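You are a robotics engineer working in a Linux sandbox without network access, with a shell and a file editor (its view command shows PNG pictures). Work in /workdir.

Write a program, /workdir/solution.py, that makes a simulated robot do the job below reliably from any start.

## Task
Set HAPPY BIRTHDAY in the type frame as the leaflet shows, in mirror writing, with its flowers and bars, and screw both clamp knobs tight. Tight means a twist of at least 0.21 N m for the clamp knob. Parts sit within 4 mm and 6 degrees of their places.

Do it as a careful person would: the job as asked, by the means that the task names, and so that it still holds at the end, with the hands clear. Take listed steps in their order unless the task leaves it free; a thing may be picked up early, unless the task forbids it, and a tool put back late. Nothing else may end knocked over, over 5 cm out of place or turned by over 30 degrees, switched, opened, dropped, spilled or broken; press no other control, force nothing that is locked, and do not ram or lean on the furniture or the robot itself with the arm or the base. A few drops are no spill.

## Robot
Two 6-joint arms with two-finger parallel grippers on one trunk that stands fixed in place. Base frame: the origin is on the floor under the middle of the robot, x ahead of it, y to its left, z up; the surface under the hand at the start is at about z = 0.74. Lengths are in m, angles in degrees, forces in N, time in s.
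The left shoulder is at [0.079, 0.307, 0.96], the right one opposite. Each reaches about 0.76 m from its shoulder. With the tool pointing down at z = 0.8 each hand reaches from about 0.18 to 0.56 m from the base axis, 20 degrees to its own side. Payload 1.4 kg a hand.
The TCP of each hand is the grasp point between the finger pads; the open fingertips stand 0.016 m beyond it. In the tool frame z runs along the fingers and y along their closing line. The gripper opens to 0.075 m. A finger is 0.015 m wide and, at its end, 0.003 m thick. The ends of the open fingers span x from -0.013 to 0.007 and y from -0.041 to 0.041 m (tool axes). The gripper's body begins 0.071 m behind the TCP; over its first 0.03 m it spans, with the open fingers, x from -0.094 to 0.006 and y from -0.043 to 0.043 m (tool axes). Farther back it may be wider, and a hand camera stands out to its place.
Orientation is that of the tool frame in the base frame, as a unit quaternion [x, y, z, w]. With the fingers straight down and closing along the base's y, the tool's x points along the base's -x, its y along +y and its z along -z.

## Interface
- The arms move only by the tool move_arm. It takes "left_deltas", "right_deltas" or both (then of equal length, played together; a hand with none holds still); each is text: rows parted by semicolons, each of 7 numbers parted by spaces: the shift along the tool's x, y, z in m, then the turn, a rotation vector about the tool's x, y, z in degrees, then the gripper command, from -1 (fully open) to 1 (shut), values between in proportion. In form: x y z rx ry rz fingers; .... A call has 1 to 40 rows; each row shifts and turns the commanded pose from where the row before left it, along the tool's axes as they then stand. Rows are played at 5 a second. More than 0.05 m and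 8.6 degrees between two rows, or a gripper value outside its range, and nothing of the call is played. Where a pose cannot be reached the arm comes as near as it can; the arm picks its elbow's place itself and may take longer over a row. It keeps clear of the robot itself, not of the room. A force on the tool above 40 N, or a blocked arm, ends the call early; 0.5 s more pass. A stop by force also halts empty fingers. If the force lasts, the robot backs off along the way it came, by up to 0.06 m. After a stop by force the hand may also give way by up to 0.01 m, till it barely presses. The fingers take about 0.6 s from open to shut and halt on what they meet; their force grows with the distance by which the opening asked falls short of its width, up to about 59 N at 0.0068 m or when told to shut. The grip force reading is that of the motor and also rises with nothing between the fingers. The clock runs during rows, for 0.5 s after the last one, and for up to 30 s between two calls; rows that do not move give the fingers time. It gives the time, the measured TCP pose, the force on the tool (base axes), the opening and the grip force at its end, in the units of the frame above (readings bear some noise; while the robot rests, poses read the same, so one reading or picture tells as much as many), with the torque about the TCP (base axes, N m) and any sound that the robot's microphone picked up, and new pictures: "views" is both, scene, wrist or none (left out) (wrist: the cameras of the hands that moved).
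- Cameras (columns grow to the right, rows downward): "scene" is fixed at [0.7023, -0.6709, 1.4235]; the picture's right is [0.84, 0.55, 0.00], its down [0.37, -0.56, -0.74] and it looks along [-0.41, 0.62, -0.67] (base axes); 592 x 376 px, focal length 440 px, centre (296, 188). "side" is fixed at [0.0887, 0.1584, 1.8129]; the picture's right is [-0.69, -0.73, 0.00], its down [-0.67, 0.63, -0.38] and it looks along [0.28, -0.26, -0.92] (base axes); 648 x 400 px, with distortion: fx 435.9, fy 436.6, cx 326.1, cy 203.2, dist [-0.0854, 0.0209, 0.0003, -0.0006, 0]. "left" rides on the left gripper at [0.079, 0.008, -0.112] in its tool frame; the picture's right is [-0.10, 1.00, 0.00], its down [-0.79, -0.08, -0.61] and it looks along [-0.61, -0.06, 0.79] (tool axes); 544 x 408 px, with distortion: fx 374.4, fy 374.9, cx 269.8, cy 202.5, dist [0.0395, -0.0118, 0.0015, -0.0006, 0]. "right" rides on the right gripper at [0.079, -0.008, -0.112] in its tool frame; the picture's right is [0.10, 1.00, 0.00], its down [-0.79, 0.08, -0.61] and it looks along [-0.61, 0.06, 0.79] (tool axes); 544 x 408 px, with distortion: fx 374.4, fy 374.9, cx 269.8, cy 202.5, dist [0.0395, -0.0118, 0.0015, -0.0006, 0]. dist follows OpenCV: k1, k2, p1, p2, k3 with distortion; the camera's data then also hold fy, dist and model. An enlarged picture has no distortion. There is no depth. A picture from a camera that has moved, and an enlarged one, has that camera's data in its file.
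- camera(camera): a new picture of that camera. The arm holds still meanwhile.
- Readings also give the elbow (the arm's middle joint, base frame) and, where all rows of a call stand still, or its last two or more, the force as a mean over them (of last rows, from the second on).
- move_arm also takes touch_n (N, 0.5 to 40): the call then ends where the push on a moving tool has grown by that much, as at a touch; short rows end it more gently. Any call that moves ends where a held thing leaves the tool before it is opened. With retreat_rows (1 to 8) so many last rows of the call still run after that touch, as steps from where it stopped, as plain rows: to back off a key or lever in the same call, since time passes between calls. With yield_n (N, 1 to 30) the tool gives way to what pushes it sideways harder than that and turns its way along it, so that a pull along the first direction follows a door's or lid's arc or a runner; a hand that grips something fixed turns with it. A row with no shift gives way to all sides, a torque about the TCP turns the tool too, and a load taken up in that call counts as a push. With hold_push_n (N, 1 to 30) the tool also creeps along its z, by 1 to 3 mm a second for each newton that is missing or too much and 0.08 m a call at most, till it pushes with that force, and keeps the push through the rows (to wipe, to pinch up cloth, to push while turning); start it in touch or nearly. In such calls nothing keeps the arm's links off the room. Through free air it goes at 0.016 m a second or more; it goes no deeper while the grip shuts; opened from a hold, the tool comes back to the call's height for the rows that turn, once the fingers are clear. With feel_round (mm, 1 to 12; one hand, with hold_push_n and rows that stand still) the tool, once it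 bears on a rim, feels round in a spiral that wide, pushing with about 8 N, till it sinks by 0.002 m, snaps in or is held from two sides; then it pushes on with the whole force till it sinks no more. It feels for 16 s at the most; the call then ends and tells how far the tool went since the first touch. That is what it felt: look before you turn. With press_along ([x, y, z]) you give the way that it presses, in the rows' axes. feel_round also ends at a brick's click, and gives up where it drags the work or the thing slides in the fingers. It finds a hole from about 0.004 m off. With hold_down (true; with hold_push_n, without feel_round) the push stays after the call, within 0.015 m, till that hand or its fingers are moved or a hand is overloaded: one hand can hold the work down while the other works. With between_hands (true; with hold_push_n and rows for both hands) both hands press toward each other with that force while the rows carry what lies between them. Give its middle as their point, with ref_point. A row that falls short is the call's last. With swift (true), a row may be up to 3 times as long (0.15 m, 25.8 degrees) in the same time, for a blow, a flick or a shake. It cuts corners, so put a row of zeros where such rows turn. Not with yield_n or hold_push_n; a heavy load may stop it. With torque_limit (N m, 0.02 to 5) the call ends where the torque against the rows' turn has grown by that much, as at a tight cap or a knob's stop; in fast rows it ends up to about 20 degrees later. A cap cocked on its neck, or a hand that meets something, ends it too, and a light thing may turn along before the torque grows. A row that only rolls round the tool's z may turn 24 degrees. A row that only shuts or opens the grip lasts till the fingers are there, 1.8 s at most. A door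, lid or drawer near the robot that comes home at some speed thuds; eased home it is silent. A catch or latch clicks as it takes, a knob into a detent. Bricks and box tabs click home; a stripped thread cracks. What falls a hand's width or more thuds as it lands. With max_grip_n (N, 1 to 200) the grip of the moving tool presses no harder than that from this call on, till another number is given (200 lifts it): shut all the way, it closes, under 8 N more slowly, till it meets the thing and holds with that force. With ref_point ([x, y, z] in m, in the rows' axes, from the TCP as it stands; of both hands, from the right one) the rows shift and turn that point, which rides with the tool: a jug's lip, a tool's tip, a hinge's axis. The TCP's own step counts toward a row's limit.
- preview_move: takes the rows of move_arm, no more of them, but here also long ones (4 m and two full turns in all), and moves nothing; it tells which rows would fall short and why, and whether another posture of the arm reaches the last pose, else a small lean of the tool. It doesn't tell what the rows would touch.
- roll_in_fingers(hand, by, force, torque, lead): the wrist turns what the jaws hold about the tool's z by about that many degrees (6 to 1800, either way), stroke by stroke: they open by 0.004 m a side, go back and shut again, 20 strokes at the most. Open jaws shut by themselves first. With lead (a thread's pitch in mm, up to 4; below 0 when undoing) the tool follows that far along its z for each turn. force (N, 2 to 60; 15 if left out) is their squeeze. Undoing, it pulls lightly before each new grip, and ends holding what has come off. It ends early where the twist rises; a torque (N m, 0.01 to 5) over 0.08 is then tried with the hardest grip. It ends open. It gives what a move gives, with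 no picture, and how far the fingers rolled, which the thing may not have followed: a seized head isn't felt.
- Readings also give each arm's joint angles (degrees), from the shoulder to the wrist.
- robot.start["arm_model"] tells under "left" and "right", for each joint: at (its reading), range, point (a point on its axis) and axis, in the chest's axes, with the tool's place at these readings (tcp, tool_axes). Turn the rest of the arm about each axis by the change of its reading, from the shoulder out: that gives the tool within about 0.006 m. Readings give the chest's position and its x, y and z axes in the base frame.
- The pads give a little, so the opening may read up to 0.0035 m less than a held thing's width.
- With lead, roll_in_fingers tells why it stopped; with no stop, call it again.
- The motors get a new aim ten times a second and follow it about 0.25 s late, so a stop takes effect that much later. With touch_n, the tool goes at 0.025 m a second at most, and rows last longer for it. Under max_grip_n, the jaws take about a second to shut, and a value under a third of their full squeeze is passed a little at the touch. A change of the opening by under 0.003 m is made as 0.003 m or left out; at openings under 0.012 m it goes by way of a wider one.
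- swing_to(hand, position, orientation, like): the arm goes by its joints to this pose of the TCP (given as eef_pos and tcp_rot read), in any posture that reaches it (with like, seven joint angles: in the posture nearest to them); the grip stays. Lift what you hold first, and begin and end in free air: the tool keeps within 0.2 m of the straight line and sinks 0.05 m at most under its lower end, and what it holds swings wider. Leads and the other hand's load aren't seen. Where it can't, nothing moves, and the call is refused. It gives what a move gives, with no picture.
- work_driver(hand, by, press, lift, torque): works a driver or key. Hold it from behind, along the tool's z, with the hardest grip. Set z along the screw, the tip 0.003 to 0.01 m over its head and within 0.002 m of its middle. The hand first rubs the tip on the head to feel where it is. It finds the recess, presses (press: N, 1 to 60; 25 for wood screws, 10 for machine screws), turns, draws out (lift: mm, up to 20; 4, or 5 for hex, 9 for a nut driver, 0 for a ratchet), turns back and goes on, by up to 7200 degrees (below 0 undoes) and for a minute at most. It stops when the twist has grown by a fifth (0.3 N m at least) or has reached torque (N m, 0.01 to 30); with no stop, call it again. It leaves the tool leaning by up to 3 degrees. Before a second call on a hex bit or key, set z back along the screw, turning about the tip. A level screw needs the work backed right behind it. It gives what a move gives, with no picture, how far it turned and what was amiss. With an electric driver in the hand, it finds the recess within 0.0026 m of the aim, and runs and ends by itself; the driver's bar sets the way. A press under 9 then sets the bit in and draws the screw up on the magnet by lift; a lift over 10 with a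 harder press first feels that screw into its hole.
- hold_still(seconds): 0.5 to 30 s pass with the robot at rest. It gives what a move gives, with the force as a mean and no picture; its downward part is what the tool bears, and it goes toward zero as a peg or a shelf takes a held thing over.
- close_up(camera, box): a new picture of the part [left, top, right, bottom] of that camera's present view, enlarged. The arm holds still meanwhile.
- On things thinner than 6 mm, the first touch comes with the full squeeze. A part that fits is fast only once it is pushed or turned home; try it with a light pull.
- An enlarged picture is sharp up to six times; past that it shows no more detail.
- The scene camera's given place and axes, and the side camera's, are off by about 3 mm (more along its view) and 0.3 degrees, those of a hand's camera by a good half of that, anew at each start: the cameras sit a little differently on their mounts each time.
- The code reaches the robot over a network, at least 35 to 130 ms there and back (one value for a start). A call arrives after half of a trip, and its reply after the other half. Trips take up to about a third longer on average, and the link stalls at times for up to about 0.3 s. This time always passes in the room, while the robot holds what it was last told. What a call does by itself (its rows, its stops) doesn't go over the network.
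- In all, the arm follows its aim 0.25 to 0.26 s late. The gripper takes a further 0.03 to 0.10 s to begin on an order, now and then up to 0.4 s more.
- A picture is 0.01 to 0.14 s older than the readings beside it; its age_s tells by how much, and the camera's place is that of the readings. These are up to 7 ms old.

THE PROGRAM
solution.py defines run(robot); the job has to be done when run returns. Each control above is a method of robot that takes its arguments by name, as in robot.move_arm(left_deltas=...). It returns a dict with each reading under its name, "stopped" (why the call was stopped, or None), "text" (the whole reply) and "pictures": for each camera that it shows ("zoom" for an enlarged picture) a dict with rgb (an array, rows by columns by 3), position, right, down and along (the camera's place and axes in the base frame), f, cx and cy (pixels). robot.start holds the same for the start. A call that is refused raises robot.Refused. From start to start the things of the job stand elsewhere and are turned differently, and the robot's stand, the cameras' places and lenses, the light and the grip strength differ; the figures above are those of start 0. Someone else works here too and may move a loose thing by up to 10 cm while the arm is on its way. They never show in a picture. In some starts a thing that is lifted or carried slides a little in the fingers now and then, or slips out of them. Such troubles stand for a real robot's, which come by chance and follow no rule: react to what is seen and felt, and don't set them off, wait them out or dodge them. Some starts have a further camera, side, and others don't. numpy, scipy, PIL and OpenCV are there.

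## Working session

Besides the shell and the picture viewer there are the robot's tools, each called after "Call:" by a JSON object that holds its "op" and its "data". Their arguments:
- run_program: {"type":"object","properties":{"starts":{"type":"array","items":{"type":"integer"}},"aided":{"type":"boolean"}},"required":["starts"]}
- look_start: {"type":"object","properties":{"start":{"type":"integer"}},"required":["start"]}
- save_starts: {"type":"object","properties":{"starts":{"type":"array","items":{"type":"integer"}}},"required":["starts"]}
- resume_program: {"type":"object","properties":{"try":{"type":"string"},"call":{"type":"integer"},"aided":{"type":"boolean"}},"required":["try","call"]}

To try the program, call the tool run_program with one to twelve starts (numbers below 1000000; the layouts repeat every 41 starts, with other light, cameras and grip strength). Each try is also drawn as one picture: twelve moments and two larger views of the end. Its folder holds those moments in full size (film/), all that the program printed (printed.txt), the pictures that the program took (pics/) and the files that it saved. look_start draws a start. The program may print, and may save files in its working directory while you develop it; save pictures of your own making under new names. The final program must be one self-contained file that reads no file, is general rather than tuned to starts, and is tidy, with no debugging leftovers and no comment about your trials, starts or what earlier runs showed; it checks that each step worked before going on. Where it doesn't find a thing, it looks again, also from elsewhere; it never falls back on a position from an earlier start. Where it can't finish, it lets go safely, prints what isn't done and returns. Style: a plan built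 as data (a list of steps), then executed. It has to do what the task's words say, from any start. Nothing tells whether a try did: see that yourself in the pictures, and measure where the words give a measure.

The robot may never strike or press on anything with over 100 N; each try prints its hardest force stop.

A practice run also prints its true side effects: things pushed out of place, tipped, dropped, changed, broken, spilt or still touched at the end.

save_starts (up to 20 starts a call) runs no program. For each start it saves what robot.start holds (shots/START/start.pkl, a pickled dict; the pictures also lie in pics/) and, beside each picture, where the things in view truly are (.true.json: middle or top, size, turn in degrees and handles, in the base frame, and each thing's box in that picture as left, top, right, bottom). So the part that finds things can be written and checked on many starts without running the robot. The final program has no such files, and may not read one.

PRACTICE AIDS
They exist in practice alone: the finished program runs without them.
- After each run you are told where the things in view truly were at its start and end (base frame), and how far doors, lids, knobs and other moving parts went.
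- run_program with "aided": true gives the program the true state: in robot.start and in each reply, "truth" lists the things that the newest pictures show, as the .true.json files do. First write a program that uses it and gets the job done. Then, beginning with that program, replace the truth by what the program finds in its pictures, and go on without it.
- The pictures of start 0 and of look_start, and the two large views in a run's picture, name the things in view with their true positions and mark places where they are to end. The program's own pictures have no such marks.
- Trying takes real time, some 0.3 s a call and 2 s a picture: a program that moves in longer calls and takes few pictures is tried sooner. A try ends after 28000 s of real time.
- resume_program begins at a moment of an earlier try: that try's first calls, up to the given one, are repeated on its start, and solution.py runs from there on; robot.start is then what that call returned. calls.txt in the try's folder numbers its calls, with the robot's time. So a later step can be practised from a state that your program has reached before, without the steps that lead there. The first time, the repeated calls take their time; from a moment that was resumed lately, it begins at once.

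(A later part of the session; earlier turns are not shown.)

```bash
cd /workdir; cat src/c_vision.py
```

```text
# ---------------------------------------------------------------- pictures

class View:
    """A picture without distortion. T is the camera's pose; free marks the pixels that show the room."""

    def __init__(self, picture, hand):
        self.hand, self.rgb, self.f = hand, picture['rgb'], picture['f']
        self.centre = np.array([picture['cx'], picture['cy']]) - 0.5
        self.size = self.rgb.shape[1::-1]
        self.free = np.ones(self.rgb.shape[:2], np.uint8)
        if picture.get('dist') is not None:
            square = np.array([[self.f, 0, self.centre[0]], [0, self.f, self.centre[1]], [0, 0, 1]])
            lens = square.copy()
            lens[1, 1] = picture['fy']
            maps = cv2.initUndistortRectifyMap(lens, np.array(picture['dist'], float), None, square, self.size, cv2.CV_32FC1)
            self.rgb = cv2.remap(self.rgb, *maps, cv2.INTER_CUBIC, borderMode=cv2.BORDER_REPLICATE)
            self.free = cv2.remap(self.free, *maps, cv2.INTER_NEAREST)
        self.T = self.colour = self.tone = None

    @property
    def eye(self):
        return self.T[:3, 3]

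    def balance(self, grey):
        """Express the colours in terms of the table's."""
        self.colour = cv2.GaussianBlur(self.rgb.astype(np.float32), (0, 0), 0.7) / np.float32(grey)
        self.tone = cv2.transform(self.colour, np.float32([[1, 0, -1], [1 / 3, 1 / 3, 1 / 3]]))

    def pixels(self, points):
        c = apply(inv(self.T), points)
        return self.centre + self.f * c[..., :2] / np.maximum(c[..., 2:], 1e-3)

    def on_plane(self, pixels, z):
        rays = np.c_[(pixels - self.centre) / self.f, np.ones(len(pixels))] @ self.T[:3, :3].T
        return self.eye + rays * ((z - self.eye[2]) / np.minimum(rays[:, 2], -1e-3))[:, None]

    @staticmethod
    def sample(image, pixels):
        maps = np.clip(pixels, -9, 3e4).astype(np.float32).reshape(len(pixels), -1, 2)
        return cv2.remap(image, maps, None, cv2.INTER_LINEAR).reshape(pixels.shape[:-1] + image.shape[2:])

    def shows(self, points):
        return self.sample(self.free, self.pixels(points)) > 0

    def detail(self, points):
        """Pixels to the millimetre on a level surface at these points, in the worse direction."""
        sight = self.eye - points
        return self.f * MM * sight[..., 2] / (sight ** 2).sum(-1)

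    def cover(self, corners):
        cv2.fillConvexPoly(self.free, cv2.convexHull(np.clip(self.pixels(corners), -1e4, 1e4).astype(np.int32)), 0)

    def from_above(self, z, step, least_detail):
        """The plane at height z as a map (rows along x): its points, their colours, and where it is seen."""
        coarse = grid(*[np.arange(a, b, 0.01) for a, b in WORK_AREA.T], [z])
        coarse = coarse[self.shows(coarse) & (self.detail(coarse) > least_detail)]
        if len(coarse) < 4:
            return None
        xs, ys = [np.arange(a - 0.02, b + 0.02, step) for a, b in zip(coarse.min(0)[:2], coarse.max(0))]
        points = grid(xs, ys, [z]).reshape(len(xs), len(ys), 3)
        pixels = self.pixels(points)
        blur = 0.4 * step / MM * np.median(self.detail(coarse))
        return points, self.sample(cv2.GaussianBlur(self.colour, (0, 0), blur), pixels), self.sample(self.free, pixels) > 0


@dataclass
class Fit:
    """A pose found from edges. For a small nudge d its cost is d.info.d - 2 pull.d.

    shown is the share of the edges that lay in view, and share that of these which were found.
    """
    T: np.ndarray
    info: np.ndarray
    pull: np.ndarray
    shown: float
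    share: float
    count: int


LEGIBLE = np.sin(35 * DEG)


def seen_edges(view, shape, T, others):
    """The shape's edge points that the view shows (points, strides, outward directions, looks), and their share."""
    E, eye = shape.edges, apply(inv(T), view.eye)
    sight = unit(eye - E[:, :3])
    a, b = (sight * E[:, 6:9]).sum(1), (sight * E[:, 9:12]).sum(1)
    near = np.minimum(a, b)
    look = np.where(near <= 0, E[:, 12], np.where(near > 0.15, E[:, 13], NONE))
    look[(look == INK) & (unit(eye - shape.middle)[2] < LEGIBLE)] = NONE
    keep = np.flatnonzero((np.maximum(a, b) > 0) & (look != NONE))
    keep = keep[~shape.solids.hide(E[keep, :3], eye, -0.2 * MM)]
    points = apply(T, E[keep, :3])
    shown = view.shows(points) & ~others.hide(points, view.eye, 1.5 * MM)
    keep = keep[shown]
    return E[keep, :3], E[keep, 3:6], E[keep, 6:9] + E[keep, 9:12], look[keep], shown.mean()


def edge_profiles(view, edges, T, reach):
    """Edge strength across each edge point, the edges' normals, and pixels moved for a nudge of T."""
    R = T[:3, :3]
    arms, strides, outward, look = edges[0] @ R.T, edges[1] @ R.T, edges[2] @ R.T, edges[3][:, None]
    points = arms + T[:3, 3]
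    at = view.pixels(points)
    along = view.pixels(points + strides / 2) - view.pixels(points - strides / 2)
    normal = unit(along[:, ::-1] * [1, -1] + 1e-9)
    normal *= np.where(((view.pixels(points + 1e-4 * outward) - at) * normal).sum(1) < 0, -1, 1)[:, None]
    lanes = at[:, None] + np.array([-.3, -.1, .1, .3])[:, None] * along[:, None]
    spots = lanes[:, :, None] + np.arange(-reach - 1, reach + 2)[:, None] * normal[:, None, None]
    tone, free = view.sample(view.tone, spots).mean(1), view.sample(view.free, spots).min(1)
    warm, light = np.moveaxis(tone[:, 2:] - tone[:, :-2], -1, 0)
    strength = np.where(look == WARM, -3 * warm, np.where(look == INK, light, np.hypot(light, 2 * warm)))
    strength = np.maximum(strength, 0) / np.maximum(tone[..., 1].mean(1, keepdims=True), 0.15) * free[:, 2:] * free[:, :-2]
    c = apply(inv(view.T), points)
    rate = (view.f / c[:, 2:] * np.c_[normal, -(normal * c[:, :2]).sum(1) / c[:, 2]]) @ view.T[:3, :3].T
    return strength, normal, np.c_[rate, np.cross(arms, rate)]


def nearest_peaks(strength, expected, width):
    reach = strength.shape[1] // 2
    a, b, c = strength[:, :-2], strength[:, 1:-1], strength[:, 2:]
    places = np.arange(1 - reach, reach) + 0.5 * (a - c) / np.minimum(a - 2 * b + c, -1e-6)
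    trust = ((b >= c) & (b > a) & (a > 0) & (c > 0)) * b / (b + 0.12) * np.exp(-0.5 * ((places - expected[:, None]) / width) ** 2)
    best = np.arange(len(strength)), trust.argmax(1)
    return np.where(trust[best] > 0, places[best], 0), trust[best]


def fit_edges(view, shape, T, doubt, play, others):
    """Slide a shape onto the picture's edges from T, whose covariance is doubt, seeking as far as play."""
    stiffness, moved = np.linalg.inv(doubt), np.zeros(6)
    first = int(np.clip(2 + play * view.f / np.linalg.norm(apply(T, shape.middle) - view.eye), 5, 24))
    for reach, widths in ((first, (first / 4 + 1, 3, 2)), (6, (2, 1.5)), (4, (1.5, 1.2))):
        edges = seen_edges(view, shape, T, others)
        if len(edges[0]) < 12:
            return None
        strength, normal, J = edge_profiles(view, edges, T, reach)
        expected = np.zeros(len(J))
        if not moved.any():
            slides = grid(*[np.arange(1 - reach, reach)] * 2)
            slides = slides[np.hypot(*slides.T) < reach]
            hits = (strength / (strength + 0.12))[np.arange(len(J)), np.rint(slides @ normal.T).astype(int) + reach]
            expected = normal @ slides[(hits.mean(1) - 0.05 * (slides ** 2).sum(1) / reach ** 2).argmax()]
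        for width in widths:
            found, trust = nearest_peaks(strength, expected, width)
            info = J.T @ (J * trust[:, None]) / 2
            d = np.linalg.solve(info + stiffness, J.T @ (trust * found) / 2 - stiffness @ moved)
            expected = J @ d
        T, moved = nudge(T, d), moved + d
    good = (trust > 0.2) & (abs(found - expected) < 1.2)
    share = min(part.mean() for part in (good, good[edges[3] == INK], good[edges[3] != INK]) if len(part) >= 12)
    return Fit(T, info, J.T @ (trust * (found - expected)) / 2, edges[4], share, good.sum())


# ---------------------------------------------------------------- finding things in a picture

CELL, PATCH, TURNS = 1.25 * MM, 32, 36


def glyph_templates():
    """For each letter and turn: the ink's pattern and the block's top, as flat pictures."""
    patterns, tops = [], []
    for kind, k in itertools.product(WIDTH, range(TURNS)):
        R, pair = rot(2 * np.pi * k / TURNS * Z)[:2, :2], []
        for loops in (glyph(kind), [rectangle(WIDTH[kind], DEPTH)]):
            fine = np.zeros((4 * PATCH, 4 * PATCH), np.float32)
            cv2.fillPoly(fine, [np.rint((p @ R.T)[:, ::-1] / CELL * 4 + 2 * PATCH - 0.5).astype(np.int32) for p in loops], 1)
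            pair.append(cv2.GaussianBlur(cv2.resize(fine, (PATCH, PATCH), interpolation=cv2.INTER_AREA), (0, 0), 0.5).ravel())
        ink, top = pair
        pattern = top * ((ink * top).sum() / top.sum() - ink)
        patterns.append(pattern / np.sqrt((pattern ** 2 / np.maximum(top, 1e-6)).sum()))
        tops.append(top)
    return np.array(patterns).T, np.array(tops).T


PATTERNS, TOPS = glyph_templates()


def summits(image, level, apart):
    best = cv2.dilate(image, np.ones((apart, apart), np.uint8))
    cells = np.argwhere((image == best) & (image > level))
    return cells[np.argsort(-image[tuple(cells.T)])][:40]


def tints(colour):
    """Brightness, and how much of the colour is redness and yellowness."""
    red, green, blue = np.moveaxis(colour, -1, 0)
    light = (red + green + blue) / 3
    return light, (red - green) / (light + 0.1), (green - blue) / (light + 0.1)


def find_small_things(view, wanted):
    """Guesses at blocks and knobs: for each spot, a list of (score, kind, pose), best first."""
    above = view.from_above(TABLE + WOOD + 1.5 * MM, CELL, 0.45)
    if above is None:
        return []
    points, colour, seen = above
    light, red, yellow = tints(colour)
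    ink = cv2.GaussianBlur(np.clip(np.minimum(red - yellow, red), 0, 0.25) * seen * (light < 1.1), (0, 0), 5)
    brass = cv2.GaussianBlur(np.clip(yellow - 0.3, 0, 0.3) * seen, (0, 0), 6)
    guesses = []
    for cell in summits(brass, 0.12, 21):
        x, y, _ = view.on_plane(view.pixels(points[tuple(cell)][None]), TABLE + 0.6 * KNOB_TOP)[0]
        if wanted(points[tuple(cell)]):
            guesses.append([(0.75, 'knob', flat(x, y, 0))])
    slack = 5
    padded = np.pad(np.log(colour[..., 1] + 0.1), PATCH // 2 + slack, 'edge')
    for i, j in summits(ink, 0.03, 13):
        if not wanted(points[i, j]):
            continue
        window = padded[i:i + PATCH + 2 * slack, j:j + PATCH + 2 * slack]
        patches = np.lib.stride_tricks.sliding_window_view(window, (PATCH, PATCH)).reshape(-1, PATCH ** 2)
        scatter = patches ** 2 @ TOPS - (patches @ TOPS) ** 2 / TOPS.sum(0)
        scores = (patches @ PATTERNS / np.sqrt(scatter + 0.01 * TOPS.sum(0))).T.reshape(len(WIDTH), TURNS, 2 * slack + 1, -1)
        options = []
        for kind, table in zip(WIDTH, scores):
            k, a, b = np.unravel_index(table.argmax(), table.shape)
            x, y = points[i, j, :2] + (np.array([a, b]) - slack - 0.5) * CELL
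            options.append((table.max(), kind, flat(x, y, 2 * np.pi * k / TURNS)))
        guesses.append(sorted(options, key=lambda option: -option[0]))
    return sorted(guesses, key=lambda options: -options[0][0])


def find_rectangles(view, z, outlines, turns, warm, wanted):
    """Poses at which rectangles of these sizes about one centre best match the edges at height z."""
    step = 2 * MM
    above = view.from_above(TABLE + z, step, 0.4)
    if above is None:
        return []
    points, colour, seen = above
    light, red, yellow = tints(colour)
    image = 2 * red if warm else np.log(light + 0.1)
    seen = cv2.erode((seen & wanted(points.reshape(-1, 3)).reshape(seen.shape)).astype(np.uint8), np.ones((3, 3)))
    slopes = [cv2.Sobel(image, -1, 1 - axis, axis, scale=0.25) * seen for axis in (1, 0)]
    n, peaks = int(np.hypot(*image.shape)), []
    for yaw in turns:
        R = rot(yaw * Z)[:2, :2]
        origin = np.array(image.shape) / 2 - R @ [n / 2, n / 2]
        warp = np.c_[R[::-1, ::-1], origin[::-1]]
        score = 0
        for axis in (0, 1):
            across = cv2.warpAffine(slopes[0] * np.float32(R[0, axis]) + slopes[1] * np.float32(R[1, axis]), warp, (n, n),
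                                    flags=cv2.INTER_LINEAR | cv2.WARP_INVERSE_MAP)
            across = cv2.blur(across, (7, 1) if axis == 0 else (1, 7))
            for size, sign in itertools.product(outlines, (-1, 1)):
                edge = np.maximum(sign * across, 0) if warm else abs(across)
                span = round(size[1 - axis] / step) | 1
                side = cv2.blur(edge / (edge + 0.1), (span, 1) if axis == 0 else (1, span))
                score = score + np.roll(np.sqrt(size[1 - axis] * (side + 1e-3)), sign * round(size[axis] / 2 / step), axis)
        for cell in summits(score.astype(np.float32), 0.6 * score.max(), 25)[:6]:
            peaks.append((score[tuple(cell)], flat(*(points[0, 0, :2] + (R @ cell + origin) * step), yaw)))
    kept = []
    for _, T in sorted(peaks, key=lambda peak: -peak[0]):
        if len(kept) < 8 and all(np.linalg.norm(T[:3, 3] - K[:3, 3]) > 0.02 for K in kept):
            kept.append(T)
    return kept


def find_leaflet(view, frame):
    """The match and pose of the leaflet's foot, sought behind the frame by its pattern of drawings."""
    spots = grid(np.arange(8, 420, 14), np.arange(36, 297, 14))
    shade = np.zeros(len(spots))
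    panels = [(18 + 100 * c, 52 + 88 * r, 102 + 100 * c, 114 + 88 * r, 0.5) for r, c in itertools.product(range(3), range(4))][:9]
    for left, top, right, bottom, dark in panels + [(15, 44, 104, 107, 1), (132, 212, 237, 288, 1), (290, 218, 373, 286, 1)]:
        shade[((spots > (left, top)) & (spots < (right, bottom))).all(1)] = dark
    up = LEAFLET[1] - spots[:, 1] * MM
    sheet = np.c_[up * np.sin(LEAFLET_LEAN), LEAFLET[0] / 2 - spots[:, 0] * MM, 0.006 + up * np.cos(LEAFLET_LEAN)]
    light = cv2.GaussianBlur(view.tone[..., 1], (0, 0), 5 * MM * view.f / np.linalg.norm(view.eye - frame[:3, 3]))
    best = (0.0, flat(frame[0, 3] + 0.22, frame[1, 3], 0))
    for scale in (1, 0.25):
        centre = best[1]
        slides = grid(np.arange(-8, 9) * 0.01 * scale, np.arange(-12, 13) * 0.012 * scale, [0])
        for yaw in np.arange(-6, 7) * 2.5 * DEG * scale:
            T = nudge(centre, np.r_[0, 0, 0, yaw * Z])
            pixels = view.pixels(apply(T, sheet) + slides[:, None])
            seen = view.sample(view.free, pixels).astype(np.float32)
            a, b = [seen * (v - ((seen * v).sum(1) / (seen.sum(1) + 1))[:, None]) for v in (view.sample(light, pixels), -shade)]
            match = (a * b).sum(1) / np.sqrt((a * a).sum(1) * (b * b).sum(1) + 1e-6) * seen.mean(1) ** 0.3
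            if match.max() > best[0]:
                best = (match.max(), shift(slides[match.argmax()]) @ T)
    return best
```

```bash
cd /workdir; cat src/d_world.py
```

```text
# ---------------------------------------------------------------- what is where

MOUNT, ZERO, FLEX, LASH, LENS, LOCAL = range(6)
ARM_DOUBT = np.array([spread(3, 1), np.array([1.5, 1.5, 2, 2.5, 2.5, 3]) * DEG, np.array([0, .06, .06, .3, .3, .3]) * DEG,
                      np.full(6, 0.05 * DEG), spread(1.7, 0.2), np.full(6, 0.08 * DEG)])
PLAY = np.array([0.17, 0.05, 0.04, 0.09, 0.1, 0.07]) * DEG
LYING_FLAT = np.r_[20 * MM, 20 * MM, 0.15 * MM, 0.15 * DEG, 0.15 * DEG, 30 * DEG]
ROWS = ('*HAPPY*', 'BIRTHDAY')
STOCK = Counter(''.join(ROWS), bar=2, clamp=1, knob=2)
LEAST_SHARE = {'frame': 0.45, 'clamp': 0.55, 'bar': 0.65, 'knob': 0.5, **dict.fromkeys(WIDTH, 0.6)}
WEIGHT = {'bar': 0.3, 'knob': 0.5, 'clamp': 1.5}
GATE = 35


@dataclass(eq=False)
class Thing:
    kind: str
    T: np.ndarray
    merit: float = 0.0
    missed: int = 0
    placed: bool = False
    place: np.ndarray = None
    failures: tuple = ()

    @property
    def sure(self):
        return self.placed or (self.merit > LEAST_SHARE[self.kind] + 0.08 and not self.missed)

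    @property
    def shape(self):
        return SHAPES[self.kind]

    @property
    def middle(self):
        return apply(self.T, self.shape.middle)

    @property
    def solids(self):
        return self.shape.solids.at(self.T)


def likenesses(kind, T, near):
    """Of the poses in which a thing at T looks the same, the one most like near."""
    if kind == 'knob':
        return T @ turn(heading(inv(T) @ near) * Z)
    return T @ turn(np.pi * Z) if kind in TWO_WAYS and T[:3, 0] @ near[:3, 0] < 0 else T


def convincing(kind, fit, least_shown):
    return fit is not None and fit.share > LEAST_SHARE[kind] and fit.shown > least_shown and fit.count >= 15


class World:
    """A Kalman filter over the poses of the things and the errors of the arms and their cameras."""

    def __init__(self):
        self.cov, self.slots, self.errors = np.zeros((0, 0)), {}, {}
        self.things, self.frame, self.easel, self.grey, self.joints = [], None, Solids([]), {}, {}
        self.found_at, self.held = [], dict.fromkeys(SIDE)
        for hand in SIDE:
            self.errors[hand] = np.zeros((6, 6))
            self.errors[hand][LASH] = PLAY
            self.renew(hand, ARM_DOUBT.ravel())

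    def renew(self, key, doubt):
        """Forget how sure the filter was about key."""
        if key not in self.slots:
            self.slots[key] = len(self.cov) + np.arange(len(doubt))
            self.cov = np.pad(self.cov, (0, len(doubt)))
        i = self.slots[key]
        self.cov[i], self.cov[:, i] = 0, 0
        self.cov[i, i] = doubt ** 2

    def add(self, thing, doubt=LYING_FLAT):
        if thing not in self.things:
            self.things.append(thing)
        self.renew(thing, doubt)
        return thing

    def remove(self, thing):
        self.things.remove(thing)
        gone = self.slots.pop(thing)
        self.cov = np.delete(np.delete(self.cov, gone, 0), gone, 1)
        self.slots = {key: i - 6 * (i[0] > gone[0]) for key, i in self.slots.items()}

    def loosen(self, thing, mm, degrees):
        i = self.slots[thing][[0, 1, 5]]
        self.cov[i, i] += np.array([mm * MM, mm * MM, degrees * DEG]) ** 2

    def loose(self, kind):
        return [thing for thing in self.things if thing.kind == kind and thing.sure and not thing.placed]

    def lacking(self):
        return STOCK - Counter(thing.kind for thing in [*self.things, *self.held.values()] if thing and thing.sure)

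    def in_frame(self, T):
        return inv(self.frame.T) @ T

    def load(self, hand):
        return WEIGHT.get(self.held[hand].kind, 0.1) if self.held[hand] else 0.0

    def solids(self, without=(), near=None, within=0.0):
        return Solids.join([self.easel] + [thing.solids for thing in self.things if thing not in without and (
            near is None or np.linalg.norm(thing.T[:2, 3] - near[:2]) < within + thing.shape.radius)])

    def floor(self, p):
        inside = self.frame is not None and (abs(apply(inv(self.frame.T), p)[:2]) < INSIDE).all()
        return TABLE + BED * inside

    # The arms as they truly stand.

    def note_joints(self, hand, q, lash):
        if hand in self.joints:
            moved = abs(q - self.joints[hand][0])
            keep = np.exp(-moved.max() / (15 * DEG)) * np.where(moved > 0.15 * DEG, 0.85, 0.99)
            i = self.slots[hand].reshape(6, 6)[LOCAL]
            self.errors[hand][LOCAL] *= keep
            self.cov[i] *= keep[:, None]
            self.cov[:, i] *= keep
            self.cov[i, i] += ARM_DOUBT[LOCAL] ** 2 * (1 - keep ** 2)
        self.joints[hand] = q, lash

    def mount(self, hand):
        return nudge(shift(shoulder(hand)), self.errors[hand][MOUNT]) @ shift(-shoulder(hand))

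    def bends(self, hand, q, lash):
        e = self.errors[hand]
        return e[ZERO] + e[FLEX] * weight_torques(hand, q, self.load(hand)) - e[LASH] * lash + e[LOCAL]

    def angles(self, hand):
        q, lash = self.joints[hand]
        return q + self.bends(hand, q, lash)

    def tool(self, hand):
        return self.mount(hand) @ fk(hand, self.angles(hand))

    def angles_for(self, hand, T):
        return ik(hand, inv(self.mount(hand)) @ T)

    def strain(self, hand, T):
        q, gap = self.angles_for(hand, T), stand_gap(T)
        cost = strain(q - self.errors[hand][ZERO]) + (np.maximum(0, 0.025 - gap) / 0.008) ** 2
        return np.where((q[..., 2] > BEND + 12 * DEG) & (gap > 0), cost, np.inf)

    def lens(self, hand):
        return nudge(HAND_CAMERA[hand], self.errors[hand][LENS])

    def aim(self, view):
        """Give the view its camera's pose; return how that pose depends on the filter's state."""
        hand = view.hand
        tool, (q, lash) = self.tool(hand), self.joints[hand]
        view.T = tool @ self.lens(hand)
        J = carry(view.eye - tool[:3, 3]) @ jacobian(hand, self.angles(hand))
        return np.hstack([carry(view.eye - shoulder(hand)), J, J * weight_torques(hand, q, self.load(hand)), -J * lash,
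                          np.kron(np.eye(2), tool[:3, :3]), J])

    # Learning from pictures.

    def relation(self, view, thing):
        """State indices, their effect on the pose in which the view sees the thing, and that pose's covariance."""
        J = self.aim(view)
        J = np.hstack([np.eye(6), -carry(thing.T[:3, 3] - view.eye) @ J])
        i = np.r_[self.slots[thing], self.slots[view.hand]]
        return i, J, J @ self.cov[np.ix_(i, i)] @ J.T

    def absorb(self, view, thing, fit):
        """Take a fit in, unless it disagrees with what is known."""
        i, J, S = self.relation(view, thing)
        sight, rough = thing.middle - view.eye, {'knob': 3, 'clamp': 2}.get(thing.kind, 1)
        noise = np.diag(spread(0.15 * rough, 0.15 * rough * MM / thing.shape.radius / DEG) ** 2)
        noise[:3, :3] += np.outer(sight, sight) * (0.15 * rough * MM / thing.shape.radius) ** 2
        r = offset(thing.T, likenesses(thing.kind, fit.T, thing.T))
        r = r + np.linalg.solve(fit.info + np.diag(spread(100, 60) ** -2), fit.pull)
        gain = np.linalg.solve(np.eye(6) + fit.info @ (S + noise), fit.info)
        if r @ gain @ r > GATE:
            return False
        cross = self.cov[:, i] @ J.T
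        step = cross @ gain @ r
        self.cov -= cross @ ((gain + gain.T) / 2) @ cross.T
        for key, slot in self.slots.items():
            if isinstance(key, Thing):
                key.T = nudge(key.T, step[slot])
            else:
                self.errors[key] += step[slot].reshape(self.errors[key].shape)
        self.aim(view)
        thing.missed = 0
        if thing.kind not in WIDTH or unit(view.eye - thing.middle)[2] > LEGIBLE:
            thing.merit = max(thing.merit, fit.share * fit.shown * min(1, 0.4 + 0.6 * view.detail(thing.middle)))
        return True

    def prepare(self, view):
        """Place the view's camera and balance its colours on the bare table."""
        self.aim(view)
        pixels = grid(*[np.linspace(4, n - 5, 40) for n in view.size])
        points = view.on_plane(pixels, TABLE)
        bare = ((points[:, :2] > (0.28, -0.5)) & (points[:, :2] < (0.7, 0.5))).all(1) & (view.sample(view.free, pixels) > 0)
        bare[bare] = ~self.solids().hide(points[bare], view.eye, 5 * MM)
        if bare.sum() > 60 or view.hand not in self.grey:
            self.grey[view.hand] = np.median(view.sample(view.rgb, pixels[bare] if bare.any() else pixels), 0) + 1.0
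        view.balance(self.grey[view.hand])

    def around(self, T, kind, without):
        return self.solids(without, T[:3, 3], SHAPES[kind].radius + 0.06)

    def track(self, view, thing, most_play):
        """Fit a known thing near where it is expected; return whether it was there."""
        if view.detail(thing.middle) < 0.4 or view.shows(apply(thing.T, thing.shape.edges[:, :3])).sum() < 30:
            return False
        S = self.relation(view, thing)[2]
        play = 2.5 * np.sqrt(S.diagonal()[:3].max() + S[5, 5] * thing.shape.radius ** 2)
        if play > most_play:
            return False
        fit = fit_edges(view, thing.shape, thing.T, 2 * S + np.diag(spread(0.4, 0.3 * MM / thing.shape.radius / DEG) ** 2), play,
                        self.around(thing.T, thing.kind, [thing]))
        least_shown = (0.25 if play < 5 * MM else 0.5) * (0.4 if thing.shape.radius > 0.05 else 1)
        return convincing(thing.kind, fit, least_shown) and self.absorb(view, thing, fit)

    def fit_freely(self, view, thing):
        """The pose in which the view shows a thing if it need not lie flat; None if it is not there."""
        tilt = min(10 * DEG, 4 * MM / thing.shape.radius)
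        doubt = self.relation(view, thing)[2] + np.diag(np.r_[2 * MM, 2 * MM, 4 * MM, tilt, tilt, tilt / 2] ** 2)
        fit = fit_edges(view, thing.shape, thing.T, doubt, 8 * MM, self.around(thing.T, thing.kind, [thing]))
        return fit.T if convincing(thing.kind, fit, 0.3) else None

    def fit_guess(self, view, kind, T, aimed, rivals):
        """Fit a guess that was made for the table's height, with the camera thought to be at aimed."""
        top = SHAPES[kind].corners[:, 2].max()
        T = view.T @ inv(aimed) @ T
        pixel = view.pixels(apply(T, top * Z)[None])
        floor = self.floor(view.on_plane(pixel, TABLE + BED + top)[0])
        T = flat(*view.on_plane(pixel, floor + top)[0, :2], heading(T), floor)
        play = 4 * MM if kind in WIDTH else 9 * MM
        probe = self.add(Thing(kind, T), np.r_[play / 2, play / 2, LYING_FLAT[2:5], 4 * DEG])
        S = self.relation(view, probe)[2]
        self.remove(probe)
        return fit_edges(view, SHAPES[kind], T, S + np.diag(spread(0.5, 0.5) ** 2), play, self.around(T, kind, rivals))

    def take_guess(self, view, options, aimed, seen, only_known):
        """Fit the best of these (score, kind, pose) guesses at one spot, and match it with a known thing or add it."""
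        spot = (view.T @ inv(aimed) @ options[0][2])[:3, 3]
        rivals = [t for t in self.things if t is not self.frame and np.linalg.norm(t.T[:2, 3] - spot[:2]) < 0.018]
        if any(t in seen for t in rivals):
            return
        fits = [(score, kind, self.fit_guess(view, kind, T, aimed, rivals)) for score, kind, T in options[:3]
                if score > max(0.66, options[0][0] - 0.1)]
        fits = [(score + fit.share, kind, fit) for score, kind, fit in fits if convincing(kind, fit, 0.85 if kind in WIDTH else 0.7)]
        if not fits:
            return
        _, kind, fit = max(fits, key=lambda entry: entry[0])
        spot = fit.T[:3, 3]
        known = [t for t in self.things if t.kind == kind and t not in seen and np.linalg.norm(t.T[:3, 3] - spot) < 0.08]
        thing = next((t for t in sorted(known, key=lambda t: np.linalg.norm(t.T[:3, 3] - spot)) if self.absorb(view, t, fit)), None)
        if thing is None:
            if only_known or (kind in WIDTH and unit(view.eye - spot)[2] < LEGIBLE + 0.05):
                return
            if any(t.placed or (t.kind != kind and t.merit > fit.share and not t.missed) for t in rivals):
                return
            thing = self.add(Thing(kind, flat(*spot[:2], heading(fit.T), self.floor(spot))))
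            if not self.absorb(view, thing, fit):
                return self.remove(thing)
            for rival in rivals:
                self.remove(rival)
        seen.add(thing)

    def find_bars(self, view, kind, seen):
        size, aimed = BAR if kind == 'bar' else CLAMP, view.T

        def wanted(points):
            return ~self.easel.hide(points, view.eye, 0.01) & (self.frame.solids.gap(points - 0.01 * Z) > 0.002)

        for T in find_rectangles(view, 0.7 * size[2], [size[:2]], np.arange(0, 180, 3) * DEG, kind == 'bar', wanted):
            top = apply(T, grid(np.linspace(-0.07, 0.07, 15), [-0.003, 0.003], [0.7 * size[2]]))
            shown = top[view.shows(top) & ~self.easel.hide(top, view.eye, 0.01)]
            if len(shown) < 20 or Solids.join(t.solids for t in self.things if t in seen or t.placed).gap(top).min() < 0:
                continue
            _, red, yellow = tints(view.sample(view.colour, view.pixels(shown)))
            if np.mean(red > 0.2 if kind == 'bar' else (red < 0.2) & (yellow < 0.25)) > 0.8:
                self.take_guess(view, [(0.7, kind, T)], aimed, seen, False)

    def find_frame(self, view):
        outlines, fits = [2 * INSIDE, 2 * (INSIDE + RAIL)], []
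        for T in find_rectangles(view, RAIL_TOP, outlines, np.arange(-15, 16, 2.5) * DEG, False, lambda p: abs(p[:, 1]) < 0.4)[:3]:
            fit = fit_edges(view, SHAPES['frame'], T, np.diag(spread(6, 2) ** 2), 8 * MM, Solids([]))
            if fit is not None and fit.share > 0.6 and fit.shown > 0.5:
                fits.append(fit)
        if fits:
            fit = max(fits, key=lambda f: f.count)
            self.frame = self.add(Thing('frame', flat(*fit.T[:2, 3], heading(fit.T)), placed=True))
            self.absorb(view, self.frame, fit)

    def observe(self, view):
        """Learn from a prepared view; return the things that it showed."""
        seen = set()

        def track_all(most_play):
            for thing in sorted(self.things, key=lambda t: (t is not self.frame, -view.detail(t.middle))):
                if thing not in seen and self.track(view, thing, most_play):
                    seen.add(thing)

        def wanted(point):
            known = Solids.join(t.solids for t in self.things if t in seen or t.placed)
            return not self.easel.hide(point[None], view.eye, 0.015)[0] and known.gap(point[None] - 0.008 * Z)[0] > 0.002

        track_all(10 * MM)
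        for only_known in (True, False, False)[len(seen) > 1:]:
            aimed = view.T
            for options in find_small_things(view, wanted):
                self.take_guess(view, options, aimed, seen, only_known)
            track_all(25 * MM)
            if not only_known and np.linalg.norm(offset(aimed, view.T)[3:]) < DEG:
                break
        if self.frame is None:
            self.find_frame(view)
        else:
            self.weed(view, seen)
        return seen

    def weed(self, view, seen):
        """Note the things that are not where they were, seek the long ones anew, and forget what is not there."""
        for thing in [t for t in self.things if t not in seen and not t.placed]:
            top = apply(thing.T, thing.shape.corners[thing.shape.corners[:, 2] > 0.01] * [1.1, 1.1, 1])
            clear = view.shows(top) & ~self.around(thing.T, thing.kind, [thing]).hide(top, view.eye, 0)
            thing.missed += bool(seen) and clear.mean() > 0.8 and view.detail(thing.middle) > 0.9
        for kind in ('bar', 'clamp'):
            if kind in self.lacking():
                self.find_bars(view, kind, seen)
        for thing in [t for t in self.things if t.missed > 1 or (not t.sure and STOCK[t.kind] and not self.lacking()[t.kind])]:
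            self.remove(thing)

    def strays(self, view):
        """Points on the table where the view shows wood or brass that no known thing accounts for."""
        above = view.from_above(TABLE, 5 * MM, 0.3)
        if above is None:
            return np.zeros((0, 3))
        points, colour, seen = above
        _, red, yellow = tints(colour)
        points = points[cv2.erode((seen & (red + yellow > 0.4) & (yellow > 0.15)).astype(np.uint8), np.ones((2, 2))) > 0]
        known = Solids.join(thing.solids for thing in self.things if thing.sure)
        return points[~known.hide(points, view.eye, 7 * MM) & ~self.easel.hide(points, view.eye, 0.02)]
```

```bash
cd /workdir; cat src/e_arm.py
```

```text
# ---------------------------------------------------------------- moving an arm

FULL_OPENING = 0.075
CRUISE = TABLE + 0.046
# A joint that moves one way stays behind its aim by  way * (a + b |torque|) + c own weight's torque + d + e load's torque.
FRICTION = np.array([[.27, 0, 0, 0, 0], [.4, .1, -.03, 0, -.7], [.45, .06, 0, 0, -.7]] + [[.58, .13, 0, 0, -5]] * 3) * DEG
FRICTION_DOUBT = np.array([[.1, 0, 0, .03, 0], [.2, .04, .06, .1, .4], [.2, .05, .06, .1, .4]] + [[.2, .1, .15, .08, 3]] * 3) * DEG
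SCATTER = np.array([0.12, 0.25, 0.28, 0.14, 0.14, 0.14]) * DEG
JOINT_SETS = np.array(list(itertools.product((False, True), repeat=6)))


class Trouble(Exception):
    """A step did not go as it should."""


def eased(n):
    """n rising shares of a way, slow at both ends."""
    pace = np.minimum(1, np.minimum(np.arange(n) + 1, n - np.arange(n) - 0.4) / 2.5)
    return np.cumsum(pace) / pace.sum()


class Arm:
    """One arm. Poses given to it are true poses; it makes up for the joints' errors, play and friction."""

    def __init__(self, robot, world, hand):
        self.robot, self.world, self.hand = robot, world, hand
        self.friction = FRICTION.copy()
        self.friction_cov = np.array([np.diag(d ** 2) for d in FRICTION_DOUBT])
        self.opening, self.view = FULL_OPENING, None
        self.grasp, self.held_width, self.command_known = None, None, False
        self.q, self.lash = None, np.zeros(6)
        self.read(robot.start)
        self.command = fk(hand, self.q)

    @property
    def tool(self):
        return self.world.tool(self.hand)

    @property
    def held(self):
        return self.world.held[self.hand]

    def read(self, reply):
        q = np.array(reply[self.hand + '_joint angles'])[[0, 1, 3, 4, 5, 6]] * DEG
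        J = jacobian(self.hand, q)[:3]
        miss = reply[self.hand + '_eef_pos'] - fk(self.hand, q)[:3, 3]
        q = q + J.T @ np.linalg.solve(J @ J.T + 0.02 * np.eye(3), miss)
        if self.q is not None:
            self.lash = np.clip(self.lash + (q - self.q) / PLAY, -1, 1)
        self.q, self.width, self.reply = q, reply[self.hand + '_grip_width'], reply
        self.world.note_joints(self.hand, q, self.lash)

    def drag_terms(self, q, way):
        own, whole = [weight_torques(self.hand, q, load) for load in (0, self.world.load(self.hand))]
        return np.c_[way, way * abs(whole), own, np.ones(6), whole - own]

    def learn_friction(self, way):
        behind, all_terms = ik(self.hand, self.command) - self.q, self.drag_terms(self.q, way)
        if abs(way * (behind - (all_terms * self.friction).sum(1))).max() > 2 * DEG:
            self.command_known = False
        for j, terms in enumerate(all_terms if self.command_known else ()):
            self.friction_cov[j, 3, 3] += (0.15 * SCATTER[j]) ** 2
            miss, gain = behind[j] - terms @ self.friction[j], self.friction_cov[j] @ terms
            if way[j]:
                doubt = terms @ gain + SCATTER[j] ** 2 + miss ** 2 / 4
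                self.friction[j] += gain * miss / doubt
                self.friction_cov[j] -= np.outer(gain, gain) / doubt

    def send(self, poses, rest=0, **options):
        """Play commanded poses as rows, then rest rows."""
        rows, fingers, before, short = [], 1 - 2 * self.opening / FULL_OPENING, self.command, False
        for T in poses:
            step = inv(before) @ T
            spin = rotvec(step[:3, :3])
            n = int(max(np.linalg.norm(step[:3, 3]) / 0.048, np.linalg.norm(spin) / (8.4 * DEG))) + 1
            rows += [[*(step[:3, 3] @ rot(spin * k / n) / n), *(spin / n / DEG), fingers] for k in range(n)]
            before = T
        rows += [[0, 0, 0, 0, 0, 0, fingers]] * rest
        for k in range(0, len(rows), 40):
            text = ';'.join(' '.join(f'{v:.7f}' for v in row) for row in rows[k:k + 40])
            self.read(self.robot.move_arm(**{self.hand + '_deltas': text}, **options))
            short = short or 'out of reach' in self.reply['text']
            if self.reply['stopped']:
                break
        self.command, reason = before, self.reply['stopped']
        if reason or short:
            reached = fk(self.hand, self.q)
            self.command, self.command_known = reached if reason else pose(reached[:3, :3], before[:3, 3]), False
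        if self.held and (self.width < self.held_width / 2 or 'left the tool' in (reason or '')):
            raise Trouble(f'the {self.held.kind} slipped from the fingers')
        if reason:
            raise Trouble(f'the {self.hand} arm was {reason}')

    def swing(self, q):
        """Go by the joints to these readings; afterwards the commanded pose is known exactly."""
        T = fk(self.hand, q)
        self.robot.swing_to(hand=self.hand, position=T[:3, 3].tolist(), orientation=Rotation.from_matrix(T[:3, :3]).as_quat().tolist(),
                            like=(np.insert(q, 2, 0) / DEG).tolist())
        self.command, self.command_known = T, True
        self.send([], rest=2)

    def follow(self, path, rest=2, touching=False, **options):
        """Lead the true joint angles through path, aiming ahead of each joint by its friction."""
        before, q, way, ways, aims = self.world.angles(self.hand), self.q, np.zeros(6), [], []
        start, roam = self.q, abs(np.array(path) - before).max(0)
        for angles in path:
            way = np.where((abs(angles - before) > 0.004 * DEG) & (roam > 0.06 * DEG), np.sign(angles - before), way)
            lash = np.where(way == 0, self.lash, way)
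            q = angles - self.world.bends(self.hand, q + angles - before, lash)
            if not aims:
                aims.append(start + (self.drag_terms(start, 0.8 * way) * self.friction).sum(1))
            aims.append(q + (self.drag_terms(q, way) * self.friction).sum(1))
            ways.append(way)
            before = angles
        lowest = np.maximum(LOW + DEG, [-9, -9, BEND + 8 * DEG, -9, -9, -9])
        self.send([fk(self.hand, np.clip(aim, lowest, HIGH - DEG)) for aim in aims], rest, **options)
        last = np.vstack([start, *path])[-4:]
        sure = (way * (self.q - start) > 0.3 * DEG) & (np.array(ways[-3:]) == way).all(0)
        self.lash = np.where(abs(last[-1] - last[0]) > 0.5 * DEG, way, self.lash) if len(path) > 3 else self.lash
        self.world.joints[self.hand] = self.q, self.lash
        if not touching:
            self.learn_friction(way * sure)

    def glide(self, *goals, pace=10 * MM, **options):
        """Move the tool along straight lines through these poses."""
        T, path = self.tool, []
        for goal in goals:
            d = offset(T, goal)
            n = int(max(np.linalg.norm(d[:3]) / pace, np.linalg.norm(d[3:]) / (0.35 * DEG * pace / MM))) + 2
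            path += [self.world.angles_for(self.hand, nudge(T, d * share)) for share in eased(n)]
            T = goal
        self.follow(path, **options)

    def settle(self, goal, tolerance, point=np.zeros(3), tries=4, **options):
        """Trim the pose until the tool's point is within tolerance (a nudge) of where goal has it.

        Each joint that is moved brings its own scatter, so only the most useful ones are.
        """
        for attempt in range(tries + 1):
            T, angles = self.tool, self.world.angles(self.hand)
            miss = offset(T @ shift(point), goal @ shift(point)) / tolerance
            J = carry(T[:3, :3] @ point) @ jacobian(self.hand, angles) / tolerance[:, None]
            choices = []
            for used in JOINT_SETS:
                A = J * used
                step = np.linalg.solve(A.T @ A + np.eye(6) / (8 * DEG) ** 2, A.T @ miss)
                choices.append((((miss - A @ step) ** 2).sum() + 0.5 * ((A * SCATTER) ** 2).sum(), step))
            step = min(choices, key=lambda choice: choice[0])[1]
            if abs(miss).max() < 1 or attempt == tries or not step.any():
                return abs(miss).max()
            self.follow([angles + step * share for share in ((0.6, 1) if abs(step).max() > DEG else (1,))], rest=1, **options)

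    def bulk(self):
        """Points on the hand and on what it holds, in the tool's frame."""
        points = hand_points(self.opening, self.width)
        return np.vstack([points, apply(self.grasp, self.held.shape.corners)]) if self.held else points

    def route(self, q0, q1):
        """Joint angles from q0 to q1 that pass just over the things on the table; None if something is in the way."""
        mount, points = self.world.mount(self.hand), self.bulk()

        def gap(T):
            return min(self.world.easel.gap(apply(T, points)).min(), stand_gap(T))

        poses = [mount @ fk(self.hand, q) for q in np.linspace(q0, q1, 9)]
        length = max(max(np.linalg.norm(d[:3]) / 0.045, np.linalg.norm(d[3:]) / (8 * DEG)) for d in map(offset, poses, poses[1:]))
        low, high = [apply(T, points)[:, 2].min() for T in (poses[0], poses[-1])]
        margin = min(0.012, gap(poses[0]) - 0.004, gap(poses[-1]) - 0.004)
        path = []
        for share in eased(int(8 * length) + 4):
            q = q0 + (q1 - q0) * share
            T = mount @ fk(self.hand, q)
            lift = low + (high - low) * share - apply(T, points)[:, 2].min()
            lifted = shift(lift * Z) @ T
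            if lift > 0 or np.isfinite(self.world.strain(self.hand, lifted)):
                q = self.world.angles_for(self.hand, lifted)
            if gap(mount @ fk(self.hand, q)) < margin:
                return None
            path.append(q)
        return path

    def rise(self):
        """Lift the hand straight up till it is above everything on the table."""
        lack = CRUISE - apply(self.tool, self.bulk())[:, 2].min()
        if lack > 6 * MM:
            self.glide(shift(lack * Z) @ self.tool, rest=1)
        if not self.command_known:
            self.swing(self.q)

    def travel(self, goal):
        """Go through free air to a pose above the things."""
        self.rise()
        q0, q1 = self.world.angles(self.hand), self.world.angles_for(self.hand, goal)
        path = self.route(q0, q1)
        for radius, height in ((0.36, 0.86), (0.32, 1.0)):
            if path is None:
                azimuth = -SIDE[self.hand] * np.clip((q0[0] + q1[0]) / 2, -40 * DEG, 50 * DEG)
                via = ik(self.hand, downward(shoulder(self.hand) * [1, 1, 0] + rot(azimuth * Z) @ [radius, 0, height], azimuth))
                via[5] = (q0[5] + q1[5]) / 2
                legs = [self.route(q0, via), self.route(via, q1)]
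                path = None if None in legs else legs[0] + legs[1]
        if path is None:
            raise Trouble(f'no free way for the {self.hand} arm')
        self.follow(path)

    def home(self):
        s = SIDE[self.hand]
        return downward([0.21, 0.45 * s, 0.98], 45 * DEG * s)

    @property
    def parked(self):
        return np.linalg.norm(offset(self.tool, self.home())[:3]) < 0.04

    def park(self):
        if not self.parked:
            self.travel(self.home())

    def above(self, T):
        """T, raised till the hand and its load are over everything on the table."""
        return shift(max(0, CRUISE - apply(T, self.bulk())[:, 2].min()) * Z) @ T

    def blind_view(self):
        """What the camera could see past the shut fingers, for planning a look."""
        view = View(self.robot.start['pictures'][self.hand], self.hand)
        view.T = HAND_CAMERA[self.hand]
        view.cover(np.vstack([FINGER, FINGER * [1, -1, 1]]))
        view.cover(prism(rectangle(0.096, 0.14, (-0.042, 0)), -0.09, -0.056))
        return view

    def take(self, thing, grasp):
        self.world.held[self.hand], self.grasp, self.held_width = thing, grasp, self.width

    def fingers(self, opening, **options):
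        self.opening = float(np.clip(opening, 0, FULL_OPENING))
        if opening:
            self.world.held[self.hand] = None
        self.send([], rest=1, **options)
```

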